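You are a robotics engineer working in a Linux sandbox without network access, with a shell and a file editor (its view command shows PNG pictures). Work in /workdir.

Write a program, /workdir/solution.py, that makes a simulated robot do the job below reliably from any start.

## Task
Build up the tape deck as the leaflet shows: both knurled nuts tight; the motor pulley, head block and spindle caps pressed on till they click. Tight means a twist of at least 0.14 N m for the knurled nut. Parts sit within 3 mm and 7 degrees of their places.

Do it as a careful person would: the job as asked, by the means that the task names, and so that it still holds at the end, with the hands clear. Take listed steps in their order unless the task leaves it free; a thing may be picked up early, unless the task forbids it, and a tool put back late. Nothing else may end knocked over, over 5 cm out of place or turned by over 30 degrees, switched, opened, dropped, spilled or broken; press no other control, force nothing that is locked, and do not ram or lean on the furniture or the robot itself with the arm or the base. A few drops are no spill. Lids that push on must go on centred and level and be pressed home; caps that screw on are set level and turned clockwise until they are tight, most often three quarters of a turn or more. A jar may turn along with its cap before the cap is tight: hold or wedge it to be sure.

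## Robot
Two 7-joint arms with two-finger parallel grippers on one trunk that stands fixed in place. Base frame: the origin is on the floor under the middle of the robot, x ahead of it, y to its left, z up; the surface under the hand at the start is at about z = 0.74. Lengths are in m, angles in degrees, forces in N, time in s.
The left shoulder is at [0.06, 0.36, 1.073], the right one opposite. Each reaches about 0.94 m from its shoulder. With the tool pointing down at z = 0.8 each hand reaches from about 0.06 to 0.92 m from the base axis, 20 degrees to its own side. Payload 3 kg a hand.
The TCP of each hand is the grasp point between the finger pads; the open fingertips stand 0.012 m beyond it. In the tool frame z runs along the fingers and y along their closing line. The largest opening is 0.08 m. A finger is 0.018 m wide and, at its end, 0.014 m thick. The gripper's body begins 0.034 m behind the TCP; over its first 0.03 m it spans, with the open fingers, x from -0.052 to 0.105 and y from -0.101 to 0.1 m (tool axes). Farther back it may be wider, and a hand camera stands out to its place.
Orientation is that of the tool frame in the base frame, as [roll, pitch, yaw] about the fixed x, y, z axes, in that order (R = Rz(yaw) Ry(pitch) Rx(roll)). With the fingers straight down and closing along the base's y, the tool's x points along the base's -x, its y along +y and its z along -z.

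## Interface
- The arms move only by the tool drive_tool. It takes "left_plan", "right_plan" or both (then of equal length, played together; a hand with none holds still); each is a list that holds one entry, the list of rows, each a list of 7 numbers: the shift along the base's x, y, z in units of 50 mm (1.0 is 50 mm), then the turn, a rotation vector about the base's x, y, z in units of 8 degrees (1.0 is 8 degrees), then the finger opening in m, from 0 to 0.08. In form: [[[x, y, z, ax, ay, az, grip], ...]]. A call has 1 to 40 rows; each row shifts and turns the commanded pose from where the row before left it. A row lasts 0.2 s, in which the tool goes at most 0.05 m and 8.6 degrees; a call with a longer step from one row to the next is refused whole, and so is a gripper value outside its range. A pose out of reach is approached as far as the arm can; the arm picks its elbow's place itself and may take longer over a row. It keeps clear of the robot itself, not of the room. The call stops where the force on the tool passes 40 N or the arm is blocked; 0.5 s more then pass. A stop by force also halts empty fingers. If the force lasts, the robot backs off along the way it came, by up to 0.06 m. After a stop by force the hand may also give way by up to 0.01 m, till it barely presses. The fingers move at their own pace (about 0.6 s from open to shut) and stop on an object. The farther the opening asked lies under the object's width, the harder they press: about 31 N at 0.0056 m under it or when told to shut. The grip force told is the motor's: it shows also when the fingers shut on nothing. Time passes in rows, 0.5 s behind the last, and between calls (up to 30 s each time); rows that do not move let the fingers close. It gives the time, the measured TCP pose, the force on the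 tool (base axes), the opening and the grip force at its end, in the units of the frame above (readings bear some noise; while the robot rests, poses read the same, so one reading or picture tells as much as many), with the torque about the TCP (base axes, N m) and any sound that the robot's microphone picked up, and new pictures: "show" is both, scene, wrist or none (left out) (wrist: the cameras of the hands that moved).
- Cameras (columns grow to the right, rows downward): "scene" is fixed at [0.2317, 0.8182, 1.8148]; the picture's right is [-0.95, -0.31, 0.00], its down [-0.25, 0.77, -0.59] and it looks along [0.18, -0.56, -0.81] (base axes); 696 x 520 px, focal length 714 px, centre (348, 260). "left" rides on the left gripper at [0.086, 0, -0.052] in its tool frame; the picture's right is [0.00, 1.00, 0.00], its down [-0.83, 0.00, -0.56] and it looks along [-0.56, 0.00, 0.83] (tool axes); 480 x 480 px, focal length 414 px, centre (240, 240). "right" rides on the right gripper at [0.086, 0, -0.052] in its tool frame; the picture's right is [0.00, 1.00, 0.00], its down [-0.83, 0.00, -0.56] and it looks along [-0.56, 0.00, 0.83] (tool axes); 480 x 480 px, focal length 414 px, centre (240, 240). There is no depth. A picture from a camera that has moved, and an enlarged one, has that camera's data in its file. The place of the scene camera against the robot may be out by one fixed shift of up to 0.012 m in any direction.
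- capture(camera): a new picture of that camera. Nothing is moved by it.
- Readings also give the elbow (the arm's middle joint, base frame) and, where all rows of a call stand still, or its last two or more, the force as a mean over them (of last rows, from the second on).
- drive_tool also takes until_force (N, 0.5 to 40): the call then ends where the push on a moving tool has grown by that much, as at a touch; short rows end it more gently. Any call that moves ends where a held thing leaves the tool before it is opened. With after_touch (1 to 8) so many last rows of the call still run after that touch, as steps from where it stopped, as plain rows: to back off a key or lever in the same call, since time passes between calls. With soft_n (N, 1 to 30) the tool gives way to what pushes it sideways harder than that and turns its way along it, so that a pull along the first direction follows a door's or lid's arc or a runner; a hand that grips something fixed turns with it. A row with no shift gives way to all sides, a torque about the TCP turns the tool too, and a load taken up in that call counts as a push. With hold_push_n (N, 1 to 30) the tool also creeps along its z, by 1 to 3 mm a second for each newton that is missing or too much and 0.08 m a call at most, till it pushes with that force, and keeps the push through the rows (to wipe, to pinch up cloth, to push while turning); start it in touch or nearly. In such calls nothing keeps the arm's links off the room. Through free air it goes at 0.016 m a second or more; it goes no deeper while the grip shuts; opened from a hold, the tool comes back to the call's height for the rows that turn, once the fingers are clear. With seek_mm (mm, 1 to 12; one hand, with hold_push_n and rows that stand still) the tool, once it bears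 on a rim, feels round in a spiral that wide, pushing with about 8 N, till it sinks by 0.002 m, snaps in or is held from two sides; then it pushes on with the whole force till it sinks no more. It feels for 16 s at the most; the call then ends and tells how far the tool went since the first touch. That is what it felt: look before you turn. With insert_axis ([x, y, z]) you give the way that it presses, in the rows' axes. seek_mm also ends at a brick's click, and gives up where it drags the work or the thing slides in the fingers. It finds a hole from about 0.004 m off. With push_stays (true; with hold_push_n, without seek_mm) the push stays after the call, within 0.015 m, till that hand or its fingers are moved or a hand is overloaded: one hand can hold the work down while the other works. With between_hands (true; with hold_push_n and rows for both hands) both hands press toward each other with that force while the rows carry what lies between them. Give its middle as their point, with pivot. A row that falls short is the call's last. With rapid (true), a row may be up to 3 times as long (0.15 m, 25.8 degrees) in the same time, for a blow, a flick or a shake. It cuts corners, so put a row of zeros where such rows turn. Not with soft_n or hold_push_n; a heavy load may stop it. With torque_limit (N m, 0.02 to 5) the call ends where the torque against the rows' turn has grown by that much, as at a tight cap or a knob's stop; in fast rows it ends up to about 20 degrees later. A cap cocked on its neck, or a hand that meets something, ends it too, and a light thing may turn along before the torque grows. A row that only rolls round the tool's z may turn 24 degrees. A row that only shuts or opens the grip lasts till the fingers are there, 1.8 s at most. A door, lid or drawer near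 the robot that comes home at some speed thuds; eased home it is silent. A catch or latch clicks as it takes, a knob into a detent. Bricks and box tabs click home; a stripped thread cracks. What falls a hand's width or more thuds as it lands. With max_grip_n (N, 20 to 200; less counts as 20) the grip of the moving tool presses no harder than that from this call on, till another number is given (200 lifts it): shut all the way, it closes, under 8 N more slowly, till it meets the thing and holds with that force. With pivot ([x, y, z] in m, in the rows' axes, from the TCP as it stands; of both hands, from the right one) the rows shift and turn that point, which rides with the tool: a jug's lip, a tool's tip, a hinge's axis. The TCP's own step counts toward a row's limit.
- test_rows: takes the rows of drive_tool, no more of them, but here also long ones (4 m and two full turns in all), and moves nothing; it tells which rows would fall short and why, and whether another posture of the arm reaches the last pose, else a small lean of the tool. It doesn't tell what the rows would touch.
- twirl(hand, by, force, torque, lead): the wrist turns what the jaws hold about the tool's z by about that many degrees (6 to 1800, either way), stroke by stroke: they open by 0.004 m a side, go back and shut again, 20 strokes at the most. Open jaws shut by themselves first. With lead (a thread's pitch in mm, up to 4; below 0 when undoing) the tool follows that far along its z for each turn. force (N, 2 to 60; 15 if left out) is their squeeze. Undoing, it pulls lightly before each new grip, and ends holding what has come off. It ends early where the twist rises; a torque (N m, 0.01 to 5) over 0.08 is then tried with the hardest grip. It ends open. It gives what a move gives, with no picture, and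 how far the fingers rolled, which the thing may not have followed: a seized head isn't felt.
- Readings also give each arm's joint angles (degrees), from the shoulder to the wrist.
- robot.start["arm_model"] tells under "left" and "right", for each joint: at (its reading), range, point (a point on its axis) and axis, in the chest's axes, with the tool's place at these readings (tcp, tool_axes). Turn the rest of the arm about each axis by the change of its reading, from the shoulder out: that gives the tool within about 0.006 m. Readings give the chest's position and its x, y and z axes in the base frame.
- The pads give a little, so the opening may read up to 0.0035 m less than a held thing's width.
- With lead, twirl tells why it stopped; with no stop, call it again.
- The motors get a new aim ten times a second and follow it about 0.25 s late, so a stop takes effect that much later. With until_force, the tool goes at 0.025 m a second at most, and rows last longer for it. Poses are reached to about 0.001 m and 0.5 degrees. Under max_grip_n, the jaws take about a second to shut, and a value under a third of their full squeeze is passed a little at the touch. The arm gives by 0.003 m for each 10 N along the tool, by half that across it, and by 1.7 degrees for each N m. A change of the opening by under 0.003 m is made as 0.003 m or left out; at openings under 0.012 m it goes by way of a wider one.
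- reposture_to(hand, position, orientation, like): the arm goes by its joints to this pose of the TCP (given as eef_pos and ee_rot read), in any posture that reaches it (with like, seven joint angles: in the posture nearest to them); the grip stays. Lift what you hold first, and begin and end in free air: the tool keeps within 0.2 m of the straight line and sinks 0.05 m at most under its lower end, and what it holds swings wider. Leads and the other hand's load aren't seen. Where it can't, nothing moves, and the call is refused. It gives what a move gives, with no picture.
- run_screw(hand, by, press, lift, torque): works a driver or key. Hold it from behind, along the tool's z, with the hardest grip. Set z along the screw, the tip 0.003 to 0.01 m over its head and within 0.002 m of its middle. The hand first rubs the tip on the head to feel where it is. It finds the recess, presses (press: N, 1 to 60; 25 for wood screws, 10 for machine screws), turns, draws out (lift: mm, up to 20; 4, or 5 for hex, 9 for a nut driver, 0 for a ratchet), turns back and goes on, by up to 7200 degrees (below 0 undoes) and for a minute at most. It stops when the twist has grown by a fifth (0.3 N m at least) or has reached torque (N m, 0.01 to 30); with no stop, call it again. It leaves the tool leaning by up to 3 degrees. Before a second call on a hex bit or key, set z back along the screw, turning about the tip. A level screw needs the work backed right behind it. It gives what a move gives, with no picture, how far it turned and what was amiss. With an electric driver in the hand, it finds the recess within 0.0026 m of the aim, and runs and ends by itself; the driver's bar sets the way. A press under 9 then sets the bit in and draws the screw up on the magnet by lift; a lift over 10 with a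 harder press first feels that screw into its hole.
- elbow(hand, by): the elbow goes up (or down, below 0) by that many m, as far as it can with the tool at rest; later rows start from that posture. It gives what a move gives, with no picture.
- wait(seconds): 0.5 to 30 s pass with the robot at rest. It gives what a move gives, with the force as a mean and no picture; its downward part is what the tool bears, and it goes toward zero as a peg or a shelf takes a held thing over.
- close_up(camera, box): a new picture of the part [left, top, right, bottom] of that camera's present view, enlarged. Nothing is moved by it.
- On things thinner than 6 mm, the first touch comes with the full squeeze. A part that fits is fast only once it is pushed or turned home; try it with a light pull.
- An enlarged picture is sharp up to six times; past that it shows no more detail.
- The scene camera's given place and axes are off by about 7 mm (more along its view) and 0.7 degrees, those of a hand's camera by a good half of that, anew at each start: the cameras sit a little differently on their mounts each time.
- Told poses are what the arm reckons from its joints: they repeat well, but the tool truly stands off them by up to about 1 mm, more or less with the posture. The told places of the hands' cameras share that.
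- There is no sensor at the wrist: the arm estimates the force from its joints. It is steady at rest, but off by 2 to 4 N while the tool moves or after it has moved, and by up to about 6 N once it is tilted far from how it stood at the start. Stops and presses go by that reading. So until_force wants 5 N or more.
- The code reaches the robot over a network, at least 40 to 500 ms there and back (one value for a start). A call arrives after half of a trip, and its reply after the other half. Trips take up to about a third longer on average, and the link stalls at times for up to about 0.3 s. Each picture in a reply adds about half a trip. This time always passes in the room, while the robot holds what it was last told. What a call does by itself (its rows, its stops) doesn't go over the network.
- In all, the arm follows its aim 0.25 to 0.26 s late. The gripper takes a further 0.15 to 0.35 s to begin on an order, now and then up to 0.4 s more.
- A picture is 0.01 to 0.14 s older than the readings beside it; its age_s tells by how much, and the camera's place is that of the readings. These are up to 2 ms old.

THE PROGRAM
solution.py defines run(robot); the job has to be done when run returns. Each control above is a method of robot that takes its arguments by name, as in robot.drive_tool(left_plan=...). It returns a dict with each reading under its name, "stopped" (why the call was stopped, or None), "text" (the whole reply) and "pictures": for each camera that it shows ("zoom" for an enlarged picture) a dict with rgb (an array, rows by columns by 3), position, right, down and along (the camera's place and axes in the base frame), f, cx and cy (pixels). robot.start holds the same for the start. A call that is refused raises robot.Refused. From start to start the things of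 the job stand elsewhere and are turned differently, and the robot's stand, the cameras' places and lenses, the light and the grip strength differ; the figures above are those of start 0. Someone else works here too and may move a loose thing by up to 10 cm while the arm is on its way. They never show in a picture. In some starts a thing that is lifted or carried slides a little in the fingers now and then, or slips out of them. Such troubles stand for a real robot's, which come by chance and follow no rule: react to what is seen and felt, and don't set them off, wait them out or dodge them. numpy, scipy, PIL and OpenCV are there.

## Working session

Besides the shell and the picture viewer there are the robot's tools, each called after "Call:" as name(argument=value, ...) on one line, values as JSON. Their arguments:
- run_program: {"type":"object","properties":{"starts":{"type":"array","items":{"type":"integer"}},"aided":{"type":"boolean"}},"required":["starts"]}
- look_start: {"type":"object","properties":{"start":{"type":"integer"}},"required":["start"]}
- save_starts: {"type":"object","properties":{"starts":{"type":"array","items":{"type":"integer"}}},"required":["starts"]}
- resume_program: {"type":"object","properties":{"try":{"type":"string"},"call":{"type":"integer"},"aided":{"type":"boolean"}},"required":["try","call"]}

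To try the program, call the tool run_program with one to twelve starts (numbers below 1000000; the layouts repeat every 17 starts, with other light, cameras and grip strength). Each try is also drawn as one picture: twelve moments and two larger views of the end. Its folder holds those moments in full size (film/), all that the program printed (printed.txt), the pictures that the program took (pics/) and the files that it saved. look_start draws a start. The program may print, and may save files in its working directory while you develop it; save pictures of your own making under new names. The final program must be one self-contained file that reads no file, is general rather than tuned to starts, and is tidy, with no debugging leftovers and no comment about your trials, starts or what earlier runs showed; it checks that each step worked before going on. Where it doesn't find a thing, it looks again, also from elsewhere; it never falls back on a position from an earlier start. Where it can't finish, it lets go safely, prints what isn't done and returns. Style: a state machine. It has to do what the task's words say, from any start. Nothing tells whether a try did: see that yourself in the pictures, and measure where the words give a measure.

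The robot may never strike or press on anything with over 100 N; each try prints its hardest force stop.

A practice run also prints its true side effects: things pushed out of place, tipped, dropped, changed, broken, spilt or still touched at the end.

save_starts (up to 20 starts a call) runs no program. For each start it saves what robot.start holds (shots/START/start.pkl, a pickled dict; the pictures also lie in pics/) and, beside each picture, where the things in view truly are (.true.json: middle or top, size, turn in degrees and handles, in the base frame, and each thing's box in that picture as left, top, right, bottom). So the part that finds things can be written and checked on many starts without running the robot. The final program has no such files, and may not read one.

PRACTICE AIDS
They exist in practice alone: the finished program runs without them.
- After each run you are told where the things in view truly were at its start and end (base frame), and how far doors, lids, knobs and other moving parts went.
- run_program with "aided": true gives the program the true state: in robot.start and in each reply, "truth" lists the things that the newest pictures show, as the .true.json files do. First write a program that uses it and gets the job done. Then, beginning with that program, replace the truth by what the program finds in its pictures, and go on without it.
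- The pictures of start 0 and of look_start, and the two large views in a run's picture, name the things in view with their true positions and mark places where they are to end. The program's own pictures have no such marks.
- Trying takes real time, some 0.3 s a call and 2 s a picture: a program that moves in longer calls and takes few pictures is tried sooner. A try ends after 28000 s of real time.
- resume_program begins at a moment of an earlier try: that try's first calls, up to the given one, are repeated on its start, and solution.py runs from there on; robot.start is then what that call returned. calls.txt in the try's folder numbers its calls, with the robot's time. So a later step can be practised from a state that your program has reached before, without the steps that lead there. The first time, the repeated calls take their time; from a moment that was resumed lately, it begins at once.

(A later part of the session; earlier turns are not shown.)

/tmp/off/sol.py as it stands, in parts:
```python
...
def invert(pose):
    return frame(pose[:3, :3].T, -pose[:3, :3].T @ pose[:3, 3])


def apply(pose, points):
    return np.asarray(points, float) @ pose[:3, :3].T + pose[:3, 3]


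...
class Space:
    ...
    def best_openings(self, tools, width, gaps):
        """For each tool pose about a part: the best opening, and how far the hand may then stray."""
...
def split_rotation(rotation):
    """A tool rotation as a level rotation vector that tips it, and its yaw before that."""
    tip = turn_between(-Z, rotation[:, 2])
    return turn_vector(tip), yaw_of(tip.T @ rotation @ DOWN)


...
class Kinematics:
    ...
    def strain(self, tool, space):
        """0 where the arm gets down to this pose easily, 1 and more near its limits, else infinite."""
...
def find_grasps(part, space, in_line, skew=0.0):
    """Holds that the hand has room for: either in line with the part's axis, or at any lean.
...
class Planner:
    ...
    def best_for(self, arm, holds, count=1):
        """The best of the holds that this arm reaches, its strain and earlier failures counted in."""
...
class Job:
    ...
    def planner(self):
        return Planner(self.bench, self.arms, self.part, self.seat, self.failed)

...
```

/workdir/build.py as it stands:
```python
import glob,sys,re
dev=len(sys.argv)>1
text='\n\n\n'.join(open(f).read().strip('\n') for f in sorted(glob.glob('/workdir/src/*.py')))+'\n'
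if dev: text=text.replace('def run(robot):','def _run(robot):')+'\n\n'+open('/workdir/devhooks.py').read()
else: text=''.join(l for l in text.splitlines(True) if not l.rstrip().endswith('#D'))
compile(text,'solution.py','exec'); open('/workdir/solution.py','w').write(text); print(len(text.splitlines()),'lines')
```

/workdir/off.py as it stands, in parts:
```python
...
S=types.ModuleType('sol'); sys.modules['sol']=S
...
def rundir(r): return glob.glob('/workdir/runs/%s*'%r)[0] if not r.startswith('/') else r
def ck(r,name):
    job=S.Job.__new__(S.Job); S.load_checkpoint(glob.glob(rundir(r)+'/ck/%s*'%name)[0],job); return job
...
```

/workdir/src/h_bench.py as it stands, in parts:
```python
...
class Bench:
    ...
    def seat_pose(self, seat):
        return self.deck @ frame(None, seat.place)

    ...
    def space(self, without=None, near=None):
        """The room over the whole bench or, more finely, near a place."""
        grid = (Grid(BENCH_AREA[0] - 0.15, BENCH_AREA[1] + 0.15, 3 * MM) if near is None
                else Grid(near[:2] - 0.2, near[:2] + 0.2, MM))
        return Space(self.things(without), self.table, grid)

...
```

```bash
cd /workdir && (timeout 560 python t24.py 0 1 2 3 4 5 6 7 8 > a.txt 2>&1 &  timeout 560 python t24.py 9 10 11 12 13 14 15 16 > b.txt 2>&1; wait); cut -c1-200 a.txt b.txt | tail -60
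```

```text
0 fly:315 idl:314 ree:327 gui:184 ree:349 gui:172 hea:417 pin:183 mot:126 spi:129 spi:193 hea:111 knu:132 knu:135 | ree:108S ree:73S hea:99S hea:88S hea:48S knu:63S hea:48S hea:31S gui:31S t 10 37
1 fly:321 idl:339 ree:360 gui:186 ree:383 gui:137 hea:487 pin:212 mot:129 spi:193 spi:189 hea:207 knu:137 knu:102 | ree:118S knu:63S idl:117S ree:47S hea:34S knu:63S knu:55S hea:32S t 7 39
2 fly:336 idl:377 ree:352 gui:205 ree:353 gui:201 hea:483 pin:171 mot:164 spi:179 spi:175 hea:244 knu:144 knu:164 | ree:90S ree:60S ree:50S knu:43S ree:38S ree:37S knu:79S knu:72S hea:81S idl:50S knu:
3 fly:250 idl:333 ree:368 gui:139 ree:346 gui:200 hea:434 pin:194 mot:133 spi:105 spi:176 hea:202 knu:159 knu:120 | hea:40S mot:32S t 12 36
4 fly:188 idl:270 ree:350 gui:168 ree:353 gui:113 hea:450(!hea d5 a0) pin:188 mot:82 spi:82 spi:95 hea:152 knu:141 knu:211 | gui:78S knu:49S gui:59S knu:33S pin:37S t 5 34
5 fly:325 idl:337 ree:372 gui:197 ree:398 gui:191 hea:456 pin:172 mot:126 spi:193 spi:189 hea:219 knu:141 knu:135 | ree:44S knu:79S knu:31S knu:76S gui:74S hea:77S fly:42S t 5 38
6 fly:274 idl:377 ree:351 gui:205 ree:381 gui:204 hea:465 pin:176 mot:108 spi:194 spi:194 hea:159 knu:141 knu:131 | ree:79S hea:99S knu:50S knu:32S gui:78S knu:63S hea:36S knu:57S t 9 39
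7 fly:264 idl:285 ree:350 gui:185 ree:353 gui:209 hea:439 pin:163 mot:97 spi:171 spi:178 hea:136 knu:122 knu:143 | ree:116S ree:113S hea:86S knu:57S knu:51S gui:62S gui:61S hea:31S hea:31S t 6 36
8 fly:383 idl:293 ree:356 gui:210 ree:371 gui:224 hea:458 pin:195 mot:157 spi:183 spi:191 hea:159 knu:128 knu:122 | hea:115S gui:81S gui:65S pin:33S t 9 31
9 fly:263 idl:329 ree:380 gui:183 ree:344 gui:182 hea:440 pin:126 mot:110 spi:117 spi:190 hea:198 knu:141 knu:125 | ree:66S knu:41S hea:107S knu:79S gui:59S idl:53S t 12 41
10 fly:288 idl:268 ree:349 gui:161 ree:319 gui:184 hea:474 pin:178 mot:102 spi:110 spi:130 hea:203 knu:122 knu:136 | hea:96S knu:36S ree:84S ree:55S knu:50S gui:50S knu:32S t 9 34
11 fly:291 idl:312 ree:303 gui:162 ree:355 gui:179 hea:382 pin:177 mot:84 spi:164 spi:170 hea:135(!hea d1 a179) knu:131 knu:132 | ree:59S idl:94S knu:40S knu:38S t 12 39
12 fly:336 idl:273 ree:346 gui:159 ree:330 gui:180 hea:487 pin:194 mot:118 spi:139 spi:146 hea:225 knu:137 knu:111 | ree:110S hea:65S hea:48S ree:33S gui:84S gui:90S knu:62S knu:35S t 13 41
13 fly:284 idl:332 ree:331 gui:190 ree:354 gui:161 hea:458 pin:201 mot:108 spi:160 spi:159 hea:185 knu:136 knu:143 | hea:99S ree:88S knu:52S idl:30S knu:73S t 8 43
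14 fly:284 idl:284 ree:363 gui:209 ree:331 gui:182 hea:429 pin:193 mot:149 spi:186 spi:193 hea:210 knu:135 knu:153 | ree:104S hea:108S hea:100S ree:50S knu:62S pin:62S gui:45S hea:39S t 6 39
15 fly:278 idl:350 ree:358 gui:186 ree:342 gui:149 hea:455 pin:140 mot:114 spi:168 spi:167 hea:217 knu:130 knu:119 | knu:36S gui:59S knu:38S t 6 40
16 fly:304 idl:255 ree:360 gui:182 ree:322 gui:99 hea:473 pin:188 mot:112 spi:169 spi:110 hea:210 knu:124 knu:143 | ree:97S hea:97S hea:110S knu:35S ree:89S pin:44S knu:48S knu:55S knu:49S ree:35S t 8
```

Call:
run_program(starts=[85,87,89,91,93,95,97,99], aided=true)

```text
start 85: the program ran to its end; ended at 2866 s after 1889 calls; force stops 0; side effects: none; picture: runs/028_start85/film.png
truly, at the start (base frame, m): tape deck middle [0.485, 0.085, 0.785], turned 157.0 degrees; brass flywheel middle [0.335, -0.131, 0.773], turned -35.0 degrees; idler wheel middle [0.345, -0.248, 0.76], turned 84.0 degrees; reel table middle [0.44, -0.15, 0.763], turned -164.0 degrees; guide roller middle [0.625, -0.235, 0.759], turned 6.0 degrees; reel table middle [0.582, -0.148, 0.763], turned -113.0 degrees; guide roller middle [0.41, -0.092, 0.759], turned -70.0 degrees; head plate middle [0.486, 0.369, 0.775], turned -2.0 degrees; pinch roller middle [0.624, 0.249, 0.759], turned -43.0 degrees; motor pulley middle [0.596, -0.089, 0.758], turned -36.0 degrees; spindle cap middle [0.408, -0.293, 0.747], turned 2.0 degrees; spindle cap middle [0.511, -0.173, 0.758], turned -157.0 degrees; head block middle [0.491, 0.32, 0.76], turned 171.0 degrees; knurled nut middle [0.553, 0.25, 0.757], turned 72.0 degrees; knurled nut middle [0.469, 0.417, 0.757], turned 3.0 degrees; wheel board middle [0.477, -0.166, 0.748], turned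 -91.0 degrees
truly, at the end (base frame, m): tape deck middle [0.485, 0.085, 0.785], turned 157.0 degrees; brass flywheel middle [0.48, 0.13, 0.801], turned -2.0 degrees; idler wheel middle [0.462, 0.088, 0.79], turned 31.0 degrees; reel table middle [0.387, 0.07, 0.807], turned 162.0 degrees; guide roller middle [0.382, 0.132, 0.812], turned -58.0 degrees; reel table middle [0.542, 0.004, 0.807], turned -35.0 degrees; guide roller middle [0.59, 0.043, 0.812], turned -163.0 degrees; head plate middle [0.486, 0.369, 0.775], turned -2.0 degrees; pinch roller middle [0.624, 0.249, 0.759], turned -43.0 degrees; motor pulley middle [0.412, -0.107, 0.762], turned -7.0 degrees; spindle cap middle [0.387, 0.07, 0.828], turned 157.0 degrees; spindle cap middle [0.541, 0.004, 0.828], turned -152.0 degrees; head block middle [0.491, 0.32, 0.76], turned 171.0 degrees; knurled nut middle [0.553, 0.25, 0.757], turned 72.0 degrees; knurled nut middle [0.469, 0.417, 0.757], turned 3.0 degrees
fit: dropped on purpose
choose: no motor pulley is in sight
choose: no motor pulley is in sight
choose: no motor pulley is in sight
choose: no motor pulley is in sight
choose: no motor pulley is in sight
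choose: no motor pulley is in sight
fit: dropped on purpose
fit: dropped on purpose
pick: no hand can take the head plate where it lies
pick: no hand can take the head plate where it lies
pick: no hand can take the head plate where it lies
pick: no hand can take the head plate where it lies
pick: no hand can take the head plate where it lies
pick: no hand can take the head plate where it lies
pick: no hand can take the head plate where it lies
pick: no hand can take the head plate where it lies
pick: no hand can take the head plate where it lies
pick: no hand can take the head plate where it lies
pick: no hand can take the head plate where it lies
pick: no hand can take the head plate where it lies
pick: no hand can take the head plate where it lies
pick: no hand can take the head plate where it lies
pick: no hand can take the head plate where it lies
fit: dropped on purpose
fit: dropped on purpose
fit: dropped on purpose
fit: dropped on purpose
fit: dropped on purpose
fit: dropped on purpose
The tape deck is built up.

start 87: the program ran to its end; ended at 3742 s after 2857 calls; force stops 0; side effects: none; picture: runs/028_start87/film.png
truly, at the start (base frame, m): tape deck middle [0.563, 0.129, 0.785], turned 94.0 degrees; brass flywheel middle [0.489, -0.057, 0.773], turned -29.0 degrees; idler wheel middle [0.519, -0.129, 0.76], turned 98.0 degrees; reel table middle [0.62, -0.078, 0.763], turned -90.0 degrees; guide roller middle [0.617, -0.183, 0.759], turned -157.0 degrees; reel table middle [0.714, -0.114, 0.763], turned 4.0 degrees; guide roller middle [0.727, -0.201, 0.759], turned -4.0 degrees; head plate middle [0.64, 0.415, 0.775], turned 0.0 degrees; pinch roller middle [0.516, 0.357, 0.759], turned -48.0 degrees; motor pulley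 middle [0.75, -0.054, 0.758], turned 14.0 degrees; spindle cap middle [0.653, -0.193, 0.758], turned -135.0 degrees; spindle cap middle [0.544, -0.203, 0.758], turned 39.0 degrees; head block middle [0.693, 0.302, 0.76], turned 78.0 degrees; knurled nut middle [0.828, 0.424, 0.747], turned -146.0 degrees; knurled nut middle [0.456, 0.309, 0.747], turned -152.0 degrees; wheel board middle [0.64, -0.12, 0.748], turned -90.0 degrees
truly, at the end (base frame, m): tape deck middle [0.562, 0.129, 0.785], turned 94.0 degrees; brass flywheel middle [0.6, 0.154, 0.801], turned -105.0 degrees; idler wheel middle [0.555, 0.15, 0.79], turned -22.0 degrees; reel table middle [0.516, 0.041, 0.807], turned 167.0 degrees; guide roller middle [0.573, 0.016, 0.812], turned 119.0 degrees; reel table middle [0.504, 0.209, 0.807], turned -149.0 degrees; guide roller middle [0.557, 0.242, 0.812], turned 75.0 degrees; head plate middle [0.61, 0.132, 0.811], turned 94.0 degrees; pinch roller middle [0.549, 0.267, 0.749], turned 69.0 degrees; motor pulley middle [0.528, 0.149, 0.791], turned -67.0 degrees; spindle cap middle [0.504, 0.209, 0.828], turned -25.0 degrees; spindle cap middle [0.516, 0.041, 0.828], turned 20.0 degrees; head block middle [0.603, 0.1, 0.814], turned 94.0 degrees; knurled nut middle [0.604, 0.218, 0.81], turned 34.0 degrees; knurled nut middle [0.616, 0.046, 0.81], turned 47.0 degrees
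fit: dropped on purpose
fit: dropped on purpose
fit: dropped on purpose
fit: dropped on purpose
fit: dropped on purpose
fit: dropped on purpose
fit: dropped on purpose
inspect: the pinch roller is not where it was seen
inspect: the pinch roller is not where it was seen
inspect: the pinch roller is not where it was seen
inspect: the pinch roller is not where it was seen
inspect: the pinch roller is not where it was seen
inspect: the pinch roller is not where it was seen
fit: dropped on purpose
fit: dropped on purpose
inspect: the guide roller is not where it was seen
inspect: the guide roller is not where it was seen
fit: dropped on purpose
fit: dropped on purpose
fit: dropped on purpose
fit: dropped on purpose
fit: dropped on purpose
The tape deck is built up.

start 89: the program ran to its end; ended at 3631 s after 2375 calls; force stops 0; side effects: none; picture: runs/028_start89/film.png
truly, at the start (base frame, m): tape deck middle [0.515, 0.087, 0.785], turned 25.0 degrees; brass flywheel middle [0.376, -0.096, 0.771], turned -128.0 degrees; idler wheel middle [0.393, -0.212, 0.76], turned -117.0 degrees; reel table middle [0.509, -0.15, 0.763], turned -170.0 degrees; guide roller middle [0.571, -0.196, 0.759], turned 47.0 degrees; reel table middle [0.605, -0.128, 0.763], turned -90.0 degrees; guide roller middle [0.558, -0.266, 0.747], turned 14.0 degrees; head plate middle [0.525, 0.375, 0.775], turned -1.0 degrees; pinch roller middle [0.661, 0.335, 0.759], turned -79.0 degrees; motor pulley middle [0.493, -0.205, 0.758], turned 162.0 degrees; spindle cap middle [0.662, -0.285, 0.749], turned -179.0 degrees; spindle cap middle [0.638, -0.18, 0.758], turned 122.0 degrees; head block middle [0.384, 0.333, 0.76], turned -21.0 degrees; knurled nut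 middle [0.596, 0.297, 0.757], turned 13.0 degrees; knurled nut middle [0.666, 0.221, 0.747], turned 28.0 degrees; wheel board middle [0.54, -0.17, 0.748], turned -90.0 degrees
truly, at the end (base frame, m): tape deck middle [0.515, 0.087, 0.785], turned 24.0 degrees; brass flywheel middle [0.551, 0.06, 0.801], turned 124.0 degrees; idler wheel middle [0.532, 0.102, 0.79], turned -72.0 degrees; reel table middle [0.417, 0.1, 0.807], turned -63.0 degrees; guide roller middle [0.413, 0.038, 0.812], turned -35.0 degrees; reel table middle [0.57, 0.169, 0.807], turned -108.0 degrees; guide roller middle [0.619, 0.131, 0.812], turned 122.0 degrees; head plate middle [0.535, 0.043, 0.811], turned 25.0 degrees; pinch roller middle [0.558, 0.045, 0.812], turned 166.0 degrees; motor pulley middle [0.521, 0.126, 0.791], turned 138.0 degrees; spindle cap middle [0.57, 0.169, 0.828], turned -84.0 degrees; spindle cap middle [0.417, 0.1, 0.828], turned -180.0 degrees; head block middle [0.502, 0.038, 0.814], turned 25.0 degrees; knurled nut middle [0.613, 0.079, 0.81], turned 179.0 degrees; knurled nut middle [0.456, 0.008, 0.81], turned 27.0 degrees
pick: the motor pulley has moved
inspect: the motor pulley is not where it was seen
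fit: dropped on purpose
fit: dropped on purpose
fit: dropped on purpose
fit: dropped on purpose
fit: dropped on purpose
set_down: the knurled nut is hard to stand up
fit: dropped on purpose
fit: dropped on purpose
fit: dropped on purpose
fit: dropped on purpose
fit: dropped on purpose
fit: dropped on purpose
fit: dropped on purpose
fit: dropped on purpose
fit: dropped on purpose
The tape deck is built up.

start 91: the program ran to its end; ended at 2760 s after 2249 calls; force stops 0; side effects: none; picture: runs/028_start91/film.png
truly, at the start (base frame, m): tape deck middle [0.511, 0.041, 0.785], turned -97.0 degrees; brass flywheel middle [0.41, -0.148, 0.773], turned -179.0 degrees; idler wheel middle [0.474, -0.262, 0.76], turned 22.0 degrees; reel table middle [0.384, -0.299, 0.763], turned 111.0 degrees; guide roller middle [0.628, -0.197, 0.759], turned 35.0 degrees; reel table middle [0.564, -0.152, 0.763], turned -117.0 degrees; guide roller middle [0.473, -0.203, 0.759], turned -172.0 degrees; head plate middle [0.476, 0.327, 0.775], turned 0.0 degrees; pinch roller middle [0.564, 0.23, 0.759], turned -122.0 degrees; motor pulley middle [0.508, -0.314, 0.748], turned -91.0 degrees; spindle cap middle [0.626, -0.145, 0.758], turned 98.0 degrees; spindle cap middle [0.608, -0.294, 0.758], turned 12.0 degrees; head block middle [0.616, 0.262, 0.76], turned -64.0 degrees; knurled nut middle [0.486, 0.223, 0.757], turned 21.0 degrees; knurled nut middle [0.433, 0.222, 0.757], turned -155.0 degrees; tape deck leaflet middle [0.81, 0.065, 0.873], turned -102.0 degrees
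truly, at the end (base frame, m): tape deck middle [0.511, 0.041, 0.785], turned -97.0 degrees; brass flywheel middle [0.469, 0.024, 0.801], turned -106.0 degrees; idler wheel middle [0.515, 0.019, 0.79], turned -27.0 degrees; reel table middle [0.553, -0.049, 0.807], turned -140.0 degrees; guide roller middle [0.628, -0.197, 0.759], turned 35.0 degrees; reel table middle [0.572, 0.118, 0.807], turned -119.0 degrees; guide roller middle [0.509, -0.022, 0.783], turned 166.0 degrees; head plate middle [0.464, 0.047, 0.811], turned -97.0 degrees; pinch roller middle [0.453, 0.026, 0.812], turned -35.0 degrees; motor pulley middle [0.54, 0.015, 0.791], turned -178.0 degrees; spindle cap middle [0.572, 0.118, 0.828], turned -17.0 degrees; spindle cap middle [0.553, -0.048, 0.828], turned -67.0 degrees; head block middle [0.477, 0.078, 0.814], turned -97.0 degrees; knurled nut middle [0.463, 0.188, 0.75], turned -146.0 degrees; knurled nut middle [0.433, 0.222, 0.757], turned -155.0 degrees; putty tin middle [0.57, -0.475, 0.757], turned -100.0 degrees
no hand can take the knurled nut where it lies
pick: no hand can take the knurled nut where it lies
pick: no hand can take the knurled nut where it lies
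pick: no hand can take the knurled nut where it lies
pick: no hand can take the knurled nut where it lies
pick: no hand can take the knurled nut where it lies
pick: no hand can take the knurled nut where it lies
pick: no hand can take the knurled nut where it lies
pick: no hand can take the knurled nut where it lies
pick: no hand can take the knurled nut where it lies
pick: no hand can take the knurled nut where it lies
pick: no hand can take the knurled nut where it lies
pick: no hand can take the knurled nut where it lies
pick: no hand can take the knurled nut where it lies
pick: no hand can take the knurled nut where it lies
pick: no hand can take the knurled nut where it lies
pick: no hand can take the knurled nut where it lies
pick: no hand can take the knurled nut where it lies
pick: no hand can take the knurled nut where it lies
pick: no hand can take the knurled nut where it lies
fit: dropped on purpose
pick: the pinch roller has moved
inspect: the pinch roller is not where it was seen
fit: dropped on purpose
pick: the guide roller has moved
fit: dropped on purpose
pick: no hand can take the guide roller where it lies
pick: no hand can take the guide roller where it lies
pick: no hand can take the guide roller where it lies
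pick: no hand can take the guide roller where it lies
pick: no hand can take the guide roller where it lies
pick: no hand can take the guide roller where it lies
pick: no hand can take the guide roller where it lies
pick: no hand can take the guide roller where it lies
pick: no hand can take the guide roller where it lies
pick: no hand can take the guide roller where it lies
pick: no hand can take the guide roller where it lies
pick: no hand can take the guide roller where it lies
pick: no hand can take the guide roller where it lies
pick: no hand can take the guide roller where it lies
pick: no hand can take the guide roller where it lies
pick: no hand can take the guide roller where it lies
pick: no hand can take the guide roller where it lies
pick: no hand can take the guide roller where it lies
pick: no hand can take the guide roller where it lies
pick: no hand can take the guide roller where it lies
pick: no hand can take the guide roller where it lies
fit: dropped on purpose
fit: dropped on purpose
fit: dropped on purpose
fit: dropped on purpose
The tape deck is built up.

start 93: the program ran to its end; ended at 3777 s after 2959 calls; force stops 0; side effects: none; picture: runs/028_start93/film.png
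truly, at the start (base frame, m): tape deck middle [0.592, 0.103, 0.785], turned -172.0 degrees; brass flywheel middle [0.646, -0.119, 0.773], turned 42.0 degrees; idler wheel middle [0.429, -0.193, 0.758], turned 51.0 degrees; reel table middle [0.563, -0.056, 0.763], turned 83.0 degrees; guide roller middle [0.739, -0.167, 0.759], turned -159.0 degrees; reel table middle [0.623, -0.202, 0.763], turned -68.0 degrees; guide roller middle [0.726, -0.041, 0.759], turned -31.0 degrees; head plate middle [0.589, 0.406, 0.775], turned -6.0 degrees; pinch roller middle [0.546, 0.298, 0.759], turned -163.0 degrees; motor pulley middle [0.492, -0.213, 0.752], turned -94.0 degrees; spindle cap middle [0.445, -0.132, 0.758], turned 135.0 degrees; spindle cap middle [0.571, -0.127, 0.758], turned -169.0 degrees; head block middle [0.561, 0.352, 0.76], turned -24.0 degrees; knurled nut middle [0.445, 0.348, 0.757], turned -153.0 degrees; knurled nut middle [0.466, 0.432, 0.757], turned -126.0 degrees; deck parts board middle [0.585, 0.371, 0.751], turned -96.0 degrees
truly, at the end (base frame, m): tape deck middle [0.591, 0.103, 0.785], turned -172.0 degrees; brass flywheel middle [0.564, 0.139, 0.801], turned 89.0 degrees; idler wheel middle [0.57, 0.093, 0.79], turned 171.0 degrees; reel table middle [0.681, 0.064, 0.807], turned 156.0 degrees; guide roller middle [0.703, 0.122, 0.812], turned -94.0 degrees; reel table middle [0.515, 0.039, 0.807], turned -13.0 degrees; guide roller middle [0.479, 0.09, 0.812], turned 93.0 degrees; head plate middle [0.584, 0.15, 0.811], turned -172.0 degrees; pinch roller middle [0.562, 0.156, 0.812], turned -123.0 degrees; motor pulley middle [0.574, 0.068, 0.791], turned 165.0 degrees; spindle cap middle [0.515, 0.04, 0.828], turned -18.0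 degrees; spindle cap middle [0.682, 0.063, 0.828], turned -20.0 degrees; head block middle [0.49, 0.231, 0.75], turned 30.0 degrees; knurled nut middle [0.669, 0.163, 0.81], turned -17.0 degrees; knurled nut middle [0.499, 0.138, 0.81], turned 25.0 degrees
fit: dropped on purpose
fit: dropped on purpose
fit: dropped on purpose
fit: dropped on purpose
fit: dropped on purpose
fit: dropped on purpose
fit: dropped on purpose
fit: dropped on purpose
set_down: the head block is hard to stand up
set_down: the head block is hard to stand up
set_down: the head block is hard to stand up
set_down: the head block is hard to stand up
set_down: the head block is hard to stand up
set_down: the head block is hard to stand up
fit: dropped on purpose
inspect: the guide roller is not where it was seen
inspect: the guide roller is not where it was seen
choose: no guide roller is in sight
inspect: the guide roller is not where it was seen
inspect: the guide roller is not where it was seen
choose: no guide roller is in sight
fit: dropped on purpose
fit: dropped on purpose
fit: dropped on purpose
fit: dropped on purpose
fit: dropped on purpose
The tape deck is built up.

start 95: the program ran to its end; ended at 1533 s after 1082 calls; force stops 0; side effects: none; picture: runs/028_start95/film.png
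truly, at the start (base frame, m): tape deck middle [0.45, -0.013, 0.785], turned 35.0 degrees; brass flywheel middle [0.324, -0.211, 0.773], turned -119.0 degrees; idler wheel middle [0.278, -0.296, 0.757], turned -173.0 degrees; reel table middle [0.42, -0.228, 0.763], turned -90.0 degrees; guide roller middle [0.381, -0.292, 0.759], turned -148.0 degrees; reel table middle [0.396, -0.361, 0.762], turned -53.0 degrees; guide roller middle [0.515, -0.243, 0.759], turned -179.0 degrees; head plate middle [0.44, 0.265, 0.775], turned 0.0 degrees; pinch roller middle [0.385, 0.207, 0.759], turned -10.0 degrees; motor pulley middle [0.559, -0.158, 0.748], turned 128.0 degrees; spindle cap middle [0.303, -0.398, 0.747], turned 80.0 degrees; spindle cap middle [0.608, -0.35, 0.747], turned 82.0 degrees; head block middle [0.575, 0.23, 0.76], turned 64.0 degrees; knurled nut middle [0.435, 0.202, 0.757], turned -134.0 degrees; knurled nut middle [0.389, 0.167, 0.757], turned -169.0 degrees; tape deck leaflet middle [0.756, -0.02, 0.873], turned -97.0 degrees
truly, at the end (base frame, m): tape deck middle [0.45, -0.013, 0.785], turned 35.0 degrees; brass flywheel middle [0.488, -0.054, 0.793], turned 27.0 degrees; idler wheel middle [0.465, 0.004, 0.79], turned 111.0 degrees; reel table middle [0.42, -0.228, 0.763], turned -90.0 degrees; guide roller middle [0.381, -0.292, 0.759], turned -148.0 degrees; reel table middle [0.396, -0.361, 0.762], turned -53.0 degrees; guide roller middle [0.503, -0.303, 0.759], turned 180.0 degrees; head plate middle [0.441, 0.265, 0.775], turned 1.0 degrees; pinch roller middle [0.385, 0.207, 0.759], turned -10.0 degrees; motor pulley middle [0.449, 0.026, 0.791], turned -179.0 degrees; spindle cap middle [0.303, -0.398, 0.747], turned 80.0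 degrees; spindle cap middle [0.608, -0.35, 0.747], turned 82.0 degrees; head block middle [0.575, 0.231, 0.76], turned 64.0 degrees; knurled nut middle [0.435, 0.202, 0.757], turned -134.0 degrees; knurled nut middle [0.389, 0.167, 0.757], turned -169.0 degrees; putty tin middle [0.52, -0.525, 0.757], turned -100.0 degrees
fit: dropped on purpose
fit: dropped on purpose
choose: no flywheel is in sight
pick: the fingers met something beside the flywheel
pick: the fingers met something beside the flywheel
pick: the fingers met something beside the flywheel
pick: the fingers met something beside the flywheel
pick: the fingers met something beside the flywheel
set_down: the left arm finds no way
fit: dropped on purpose
pick: the fingers met something beside the idler wheel
pick: the fingers met something beside the idler wheel
pick: the fingers met something beside the idler wheel
fit: dropped on purpose
fit: the head plate does not go onto its seat
fit: the head plate does not go onto its seat
fit: the head plate does not go onto its seat
fit: the head plate does not go onto its seat
fit: the head plate does not go onto its seat
fit: the head plate does not go onto its seat
Not done: head plate, knurled nut, knurled nut, pinch roller, head block, guide roller, guide roller, reel table, reel table, spindle cap, spindle cap

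start 97: the program ran to its end; ended at 4362 s after 3260 calls; force stops 0; side effects: none; picture: runs/028_start97/film.png
truly, at the start (base frame, m): tape deck middle [0.642, 0.14, 0.785], turned -12.0 degrees; brass flywheel middle [0.479, -0.035, 0.771], turned -130.0 degrees; idler wheel middle [0.785, -0.201, 0.757], turned 31.0 degrees; reel table middle [0.647, -0.073, 0.763], turned 147.0 degrees; guide roller middle [0.523, -0.095, 0.759], turned 110.0 degrees; reel table middle [0.724, -0.067, 0.763], turned 4.0 degrees; guide roller middle [0.682, -0.164, 0.759], turned -92.0 degrees; head plate middle [0.64, 0.415, 0.775], turned 0.0 degrees; pinch roller middle [0.765, 0.322, 0.759], turned 2.0 degrees; motor pulley middle [0.556, -0.186, 0.758], turned 160.0 degrees; spindle cap middle [0.641, -0.243, 0.747], turned -83.0 degrees; spindle cap middle [0.591, -0.237, 0.747], turned -175.0 degrees; head block middle [0.516, 0.286, 0.757], turned 89.0 degrees; knurled nut middle [0.612, 0.298, 0.757], turned -167.0 degrees; knurled nut middle [0.708, 0.493, 0.749], turned -3.0 degrees; deck parts board middle [0.64, 0.38, 0.751], turned -90.0 degrees
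truly, at the end (base frame, m): tape deck middle [0.641, 0.14, 0.785], turned -13.0 degrees; brass flywheel middle [0.55, 0.019, 0.757], turned 7.0 degrees; idler wheel middle [0.664, 0.141, 0.79], turned -28.0 degrees; reel table middle [0.571, 0.209, 0.807], turned 103.0 degrees; guide roller middle [0.5, 0.066, 0.747], turned 71.0 degrees; reel table middle [0.735, 0.172, 0.807], turned 50.0 degrees; guide roller middle [0.682, -0.164, 0.759], turned -92.0 degrees; head plate middle [0.63, 0.093, 0.811], turned -13.0 degrees; pinch roller middle [0.65, 0.08, 0.812], turned 9.0 degrees; motor pulley middle [0.67, 0.167, 0.791], turned -131.0 degrees; spindle cap middle [0.734, 0.172, 0.828], turned -52.0 degrees; spindle cap middle [0.551, 0.094, 0.811], turned 179.0 degrees; head block middle [0.601, 0.109, 0.814], turned -13.0 degrees; knurled nut middle [0.546, 0.112, 0.81], turned 10.0 degrees; knurled nut middle [0.714, 0.074, 0.81], turned -132.0 degrees
fit: dropped on purpose
fit: dropped on purpose
pick: the fingers met something beside the flywheel
pick: the fingers met something beside the flywheel
pick: the fingers met something beside the flywheel
pick: the fingers met something beside the flywheel
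pick: the fingers met something beside the flywheel
pick: the fingers met something beside the flywheel
fit: dropped on purpose
set_down: something lies where the part was to be set down
fit: dropped on purpose
fit: dropped on purpose
fit: dropped on purpose
fit: dropped on purpose
fit: dropped on purpose
pick: the part has slipped out of the fingers
fit: dropped on purpose
pick: the fingers met something beside the guide roller
pick: the fingers met something beside the guide roller
pick: the fingers met something beside the guide roller
pick: the fingers met something beside the guide roller
pick: the fingers met something beside the guide roller
pick: the fingers met something beside the guide roller
pick: the fingers met something beside the guide roller
pick: the fingers met something beside the guide roller
pick: the fingers met something beside the guide roller
pick: the fingers met something beside the guide roller
pick: the fingers met something beside the guide roller
pick: the fingers met something beside the guide roller
pick: the fingers met something beside the guide roller
pick: the fingers met something beside the guide roller
pick: the fingers met something beside the guide roller
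pick: the fingers met something beside the guide roller
pick: the fingers met something beside the guide roller
pick: the fingers met something beside the guide roller
pick: the fingers met something beside the guide roller
pick: the fingers met something beside the guide roller
pick: the fingers met something beside the guide roller
fit: dropped on purpose
fit: dropped on purpose
fit: dropped on purpose
inspect: the spindle cap is not where it was seen
inspect: the spindle cap is not where it was seen
inspect: the spindle cap is not where it was seen
inspect: the spindle cap is not where it was seen
inspect: the spindle cap is not where it was seen
inspect: the spindle cap is not where it was seen
inspect: the spindle cap is not where it was seen
fit: dropped on purpose
The tape deck is built up.

start 99: the program ran to its end; ended at 3050 s after 2389 calls; force stops 0; side effects: none; picture: runs/028_start99/film.png
truly, at the start (base frame, m): tape deck middle [0.522, 0.081, 0.785], turned -92.0 degrees; brass flywheel middle [0.335, -0.188, 0.773], turned -109.0 degrees; idler wheel middle [0.419, -0.261, 0.758], turned 169.0 degrees; reel table middle [0.493, -0.095, 0.763], turned -111.0 degrees; guide roller middle [0.522, -0.148, 0.759], turned -70.0 degrees; reel table middle [0.385, -0.09, 0.763], turned -11.0 degrees; guide roller middle [0.637, -0.227, 0.759], turned 106.0 degrees; head plate middle [0.482, 0.361, 0.775], turned -2.0 degrees; pinch roller middle [0.604, 0.263, 0.759], turned 113.0 degrees; motor pulley middle [0.625, -0.089, 0.758], turned 169.0 degrees; spindle cap middle [0.525, -0.198, 0.758], turned -84.0 degrees; spindle cap middle [0.623, -0.156, 0.758], turned -77.0 degrees; head block middle [0.452, 0.273,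 0.76], turned -173.0 degrees; knurled nut middle [0.396, 0.289, 0.757], turned 152.0 degrees; knurled nut middle [0.351, 0.25, 0.757], turned -154.0 degrees; deck parts board middle [0.48, 0.327, 0.751], turned -92.0 degrees
truly, at the end (base frame, m): tape deck middle [0.52, 0.081, 0.785], turned -92.0 degrees; brass flywheel middle [0.48, 0.06, 0.801], turned 141.0 degrees; idler wheel middle [0.526, 0.059, 0.79], turned -170.0 degrees; reel table middle [0.57, -0.005, 0.807], turned -20.0 degrees; guide roller middle [0.521, 0.194, 0.812], turned -124.0 degrees; reel table middle [0.575, 0.164, 0.807], turned -25.0 degrees; guide roller middle [0.514, -0.032, 0.812], turned 151.0 degrees; head plate middle [0.473, 0.082, 0.811], turned -92.0 degrees; pinch roller middle [0.464, 0.061, 0.812], turned -140.0 degrees; motor pulley middle [0.552, 0.058, 0.791], turned 30.0 degrees; spindle cap middle [0.525, -0.198, 0.758], turned -84.0 degrees; spindle cap middle [0.638, -0.047, 0.749], turned -145.0 degrees; head block middle [0.477, 0.145, 0.822], turned -116.0 degrees; knurled nut middle [0.475, 0.168, 0.81], turned -167.0 degrees; knurled nut middle [0.47, -0.004, 0.81], turned 90.0 degrees
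fit: dropped on purpose
fit: dropped on purpose
fit: dropped on purpose
fit: dropped on purpose
fit: dropped on purpose
fit: dropped on purpose
fit: dropped on purpose
fit: dropped on purpose
pick: the fingers did not shut on the part as meant
pick: the head block has moved
inspect: the head block is not where it was seen
pick: no hand can take the head block where it lies
pick: no hand can take the head block where it lies
pick: no hand can take the head block where it lies
fit: dropped on purpose
fit: dropped on purpose
fit: dropped on purpose
inspect: the reel table is not where it was seen
fit: dropped on purpose
fit: dropped on purpose
pick: no hand can take the spindle cap where it lies
pick: no hand can take the spindle cap where it lies
pick: no hand can take the spindle cap where it lies
pick: no hand can take the spindle cap where it lies
pick: no hand can take the spindle cap where it lies
pick: no hand can take the spindle cap where it lies
pick: no hand can take the spindle cap where it lies
pick: no hand can take the spindle cap where it lies
pick: no hand can take the spindle cap where it lies
pick: no hand can take the spindle cap where it lies
pick: no hand can take the spindle cap where it lies
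pick: no hand can take the spindle cap where it lies
pick: no hand can take the spindle cap where it lies
pick: no hand can take the spindle cap where it lies
pick: no hand can take the spindle cap where it lies
pick: no hand can take the spindle cap where it lies
pick: no hand can take the spindle cap where it lies
pick: no hand can take the spindle cap where it lies
pick: no hand can take the spindle cap where it lies
pick: no hand can take the spindle cap where it lies
pick: no hand can take the spindle cap where it lies
The tape deck is built up.
```

```bash
cd /workdir && cp solution.py /tmp/harness.py && python build.py && for s in 85 87 89 91 93 95 97 99; do echo "== $s drops $(grep -c ^DROP runs/028_start$s/log.txt) skips: $(grep ^SKIP runs/028_start$s/log.txt | tr '\n' ';')"; done; grep -v "^    " runs/028_start85/log.txt | grep -E "^DROP|TRUTH|stock|SKIP" | cut -c1-1200 | sed -n 2,6p;  grep -v "^    " runs/028_start85/log.txt | grep -B8 -m1 "no hand" | cut -c1-1500
```

```text
2369 lines
== 85 drops 9 skips: SKIP motor pulley;SKIP head plate;
== 87 drops 14 skips: SKIP pinch roller;
== 89 drops 14 skips: 
== 91 drops 12 skips: SKIP knurled nut;SKIP knurled nut;SKIP guide roller;SKIP guide roller;
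== 93 drops 14 skips: SKIP head block;
== 95 drops 4 skips: SKIP flywheel;
== 97 drops 13 skips: SKIP flywheel;SKIP guide roller;SKIP guide roller;SKIP spindle cap;
== 99 drops 13 skips: SKIP head block;SKIP spindle cap;SKIP spindle cap;
  TRUTH motor pulley ((motor pulley ([0.596, -0.089, 0.758][-36.0, 87])))
DROP motor pulley at [ 0.42  -0.078  0.87 ] in deck [ -3.286 175.221 129.713]
  stock ((head plate [0.484 0.368 0.765] 0 443 False) (reel table [ 0.581 -0.149  0.766] 0 395 False) (reel table [ 0.439 -0.151  0.766] 0 385 False) (idler wheel [ 0.345 -0.249  0.762] 0 345 False) (flywheel [ 0.335 -0.132  0.776] 0 285 False) (guide roller [ 0.624 -0.235  0.761] 0 203 False) (pinch roller [0.623 0.248 0.76 ] 0 202 False) (spindle cap [ 0.51  -0.174  0.758] 0 189 False) (head block [0.49  0.317 0.761] 0 186 False) (knurled nut [0.47  0.417 0.75 ] 2 167 False) (guide roller [ 0.41  -0.091  0.761] 0 153 False) (knurled nut [0.552 0.249 0.758] 1 145 False) (reel table [0.543 0.413 0.765] 95 119 True) (reel table [0.431 0.417 0.775] 85 72 True) (head block [ 0.282 -0.145  0.753] 99 93 True) (spindle cap [ 0.407 -0.295  0.748] 91 81 False) (knurled nut [ 0.691 -0.411  0.753] 100 65 True) (head block [ 0.571 -0.488  0.746] 29 70 True) (knurled nut [ 0.754 -0.429  0.749] 141 60 True) (knurled nut [ 0.65  -0.4    0.751] 83 46 True) (knurled nut [ 0.794 -0.452  0.754] 33 46 True))
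  TRUTH motor pulley ((motor pulley ([0.413, -0.107, 0.762][-10.0, 0])))
  stock ((head plate [0.484 0.367 0.765] 0 466 False) (reel table [ 0.439 -0.151  0.766] 0 388 False) (reel table [ 0.581 -0.149  0.765] 0 388 False) (idler wheel [ 0.345 -0.249  0.762] 0 353 False) (flywheel [ 0.335 -0.132  0.777] 0 333 False) (head block [0.489 0.317 0.761] 0 209 False) (guide roller [ 0.624 -0.235  0.761] 0 202 False) (pinch roller [0.623 0.248 0.76 ] 0 195 False) (spindle cap [ 0.51  -0.173  0.758] 0 188 False) (knurled nut [0.551 0.249 0.758] 0 155 False) (guide roller [ 0.41  -0.091  0.761] 0 154 False) (knurled nut [0.467 0.415 0.758] 1 147 False) (spindle cap [ 0.407 -0.294  0.748] 91 143 False) (head block [ 0.281 -0.146  0.754] 99 97 True) (head block [ 0.281 -0.081  0.756] 92 93 True) (reel table [0.43  0.417 0.781] 85 63 True) (head block [ 0.252 -0.103  0.753] 88 54 True) (idler wheel [ 0.758 -0.431  0.756] 155 79 True) (knurled nut [ 0.652 -0.399  0.752] 84 42 True) (knurled nut [ 0.691 -0.405  0.75 ] 86 43 True) (pinch roller [ 0.56  -0.483  0.752] 69 34 True))
  check 0.8564 1 [-0.194 -0.289  1.315] 0.5031
CHOOSE t=1263 head plate right [ 48  26   0 116   1  36  -1]
INSPECT t=1263 head plate right [ 48  26   0 116   1  36  -1]
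  straighten [  7. -38. -34. 138. -20.  76. -16.] [-39. -31.   3. 139.   2.  72. -36.] sweep [ 6.399  3.224 16.49 ] True
  straightened 2.2 [-37. -30.   2. 138.   1.  72. -36.] [ 1.385  0.053 -0.704  5.236  0.     0.   ]
  closer 2 ((0.8873 0.9728)) ((head p 0 482) (head p 0 363))
  fine [484.843 368.452 764.674] [0.    0.001 1.   ] low 21.65
PICK t=1280 head plate left [-20  -1  19 151   1  29 -91]
TROUBLE no hand can take the head plate where it lies
```

```bash
cd /workdir && cat > u15.py <<'EOF'
from off import *
MM,DEG,X,Y,Z=S.MM,S.DEG,S.X,S.Y,S.Z
def events(r,pat):
    "checkpoint (call,state) of the states whose log has this pattern"
    out=[]; st=None
    for l in open(rundir(r)+'/log.txt'):
        if l[0].isupper() and ' t=' in l: st=l.split()[0]; line=l.strip()
        elif l.startswith('    call'): call=int(l.split()[1])
        elif pat in l: out.append((call,st,l.strip()[:110]))
    return out
def explain(job):
    p=job.part; pl=job.planner(); near=job.bench.space(without=p,near=p.middle)
    print(p.kind.name,p.middle,int(p.tilt/DEG),'in deck',S.apply(S.invert(job.bench.deck),p.middle)*1e3,'near',[(q.kind.name,np.round((q.middle-p.middle)*1e3),q.spare) for q in job.bench.loose if q is not p and np.linalg.norm(q.middle-p.middle)<0.09])
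    for inl,sk in ((True,0),(False,0),(False,20),(False,-20)):
        g=S.find_grasps(p,near,inl,sk*DEG); best=[h for a in job.arms for h in pl.best_for(a,g,10)]
        print('  in_line',inl,sk,len(g),'reachable',len(best),'sequel',sum(bool((pl.fit if inl else pl.rest)(h)) for h in best))
if __name__=='__main__':
  for s in (85,91,99):
    r='028_start%d'%s; last=None
    for call,st,l in events(r,'no hand'):
        if l!=last: print(s,call,st,l); explain(ck(r,'%04d_%s'%(call,st)))
        last=l
EOF
python u15.py
```

```text
85 953 PICK TROUBLE no hand can take the head plate where it lies
head plate [0.485 0.368 0.765] 0 in deck [ 109.879 -261.579   24.627] near [('head block', array([  5., -51.,  -4.]), False), ('knurled nut', array([-17.,  48.,  -8.]), False), ('reel table', array([57., 45., -1.]), True), ('reel table', array([-55.,  49.,  13.]), True)]
  in_line True 0 78 reachable 10 sequel 0
  in_line False 0 1470 reachable 20 sequel 0
  in_line False 20 0 reachable 0 sequel 0
  in_line False -20 0 reachable 0 sequel 0
91 867 PICK TROUBLE no hand can take the knurled nut where it lies
knurled nut [0.461 0.188 0.75 ] 91 in deck [-139.752  -64.894    9.472] near [('knurled nut', array([-30.,  35.,   8.]), False)]
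  in_line True 0 0 reachable 0 sequel 0
  in_line False 0 0 reachable 0 sequel 0
  in_line False 20 0 reachable 0 sequel 0
  in_line False -20 0 reachable 0 sequel 0
91 1541 PICK TROUBLE no hand can take the guide roller where it lies
guide roller [ 0.508 -0.021  0.784] 89 in deck [62.676  6.428 43.81 ] near []
  in_line True 0 0 reachable 0 sequel 0
  in_line False 0 0 reachable 0 sequel 0
  in_line False 20 0 reachable 0 sequel 0
  in_line False -20 0 reachable 0 sequel 0
99 1465 PICK TROUBLE no hand can take the head block where it lies
head block [0.479 0.143 0.819] 26 in deck [-61.014 -42.444  79.021] near [('head block', array([ -6.,  58., -30.]), True), ('head block', array([-23.,  74., -32.]), True)]
  in_line True 0 0 reachable 0 sequel 0
  in_line False 0 0 reachable 0 sequel 0
  in_line False 20 0 reachable 0 sequel 0
  in_line False -20 0 reachable 0 sequel 0
99 2247 PICK TROUBLE no hand can take the spindle cap where it lies
spindle cap [ 0.638 -0.048  0.749] 139 in deck [124.77  121.919   8.695] near []
  in_line True 0 0 reachable 0 sequel 0
  in_line False 0 0 reachable 0 sequel 0
  in_line False 20 1 reachable 0 sequel 0
  in_line False -20 0 reachable 0 sequel 0
```

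```bash
cd /workdir && cat > u16.py <<'EOF'
from u15 import *
job=ck('028_start85','0953_PICK'); b=job.bench
for q in b.loose: print(q.kind.name,S.apply(S.invert(b.deck),q.middle)*1e3,int(q.worth*1e3),q.spare)
p=job.part; pl=job.planner(); near=b.space(without=p,near=p.middle)
g=S.find_grasps(p,near,True)
for a in job.arms:
  for h in pl.best_for(a,g,10):
    tool=b.seat_pose(job.seat)@S.invert(h.held); op,lee=pl.seat_space.best_openings([tool],h.width,np.array([5,3.5,2])*MM)
    print(a.hand,h.held[:3,3]*1e3,int(S.split_rotation(h.tool[:3,:3])[1]/DEG),int(S.split_rotation(tool[:3,:3])[1]/DEG),op,lee*1e3,a.joints.strain(tool,pl.space),len(a.dead_ends))
print(b.leaflet[:3,3],b.deck[:3,3],b.plate_home[:3,3],[x[1][:3,3] for x in b.boards])
EOF
python u16.py
```

```text
head plate [ 109.879 -261.579   24.627] 443 False
reel table [-179.821  178.214   24.876] 393 False
reel table [-49.54  234.811  24.998] 390 False
guide roller [-253.166  240.846   20.3  ] 203 False
pinch roller [ -63.599 -204.398   19.83 ] 199 False
spindle cap [-124.169  228.332   17.224] 190 False
head block [  85.613 -216.115   20.972] 175 False
guide roller [ -0.076 191.65   20.008] 145 False
knurled nut [   2.035 -177.54    18.   ] 143 False
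knurled nut [ 144.088 -299.092   16.346] 136 False
reel table [  74.234 -324.914   23.671] 118 True
reel table [ 179.074 -285.43    37.525] 105 True
head block [ 98.709 289.142  11.384] 97 True
spindle cap [-75.448 377.507   8.24 ] 72 False
idler wheel [-368.536  370.964   16.28 ] 61 True
guide roller [-447.671  370.319   10.318] 68 True
knurled nut [-494.996  374.075   10.264] 58 True
head block [-303.494  493.367    6.186] 44 True
pinch roller [-516.548  424.298   13.343] 39 True
left [  8. -22.  19.] -92 67 [0.015] [4.] 0.15732336598231986 0
left [  8. -22.  22.] -92 67 [0.015] [4.] 0.15482368063122148 0
left [  8. -22.  24.] -92 67 [0.015] [5.] 0.15482368063122148 0
left [ 9.899 21.213 19.   ] 42 -157 [0.015] [0.] 0.0 0
left [ -9.899 -21.213  19.   ] -137 22 [0.015] [0.] 0.0 0
left [ 9.899 21.213 21.   ] 42 -157 [0.015] [0.] 0.0 0
left [ 9.899 21.213 22.   ] 42 -157 [0.015] [0.] 0.0 0
left [ -9.899 -21.213  22.   ] -137 22 [0.015] [0.] 0.0 0
left [ -9.899 -21.213  24.   ] -137 22 [0.015] [0.] 0.0 0
left [-8. 22. 19.] 87 -112 [0.015] [4.] 0.0 0
[0.726 0.082 0.743] [0.485 0.085 0.74 ] [0.484 0.368 0.762] [array([ 0.477, -0.167,  0.74 ]), array([0.483, 0.334, 0.739])]
```

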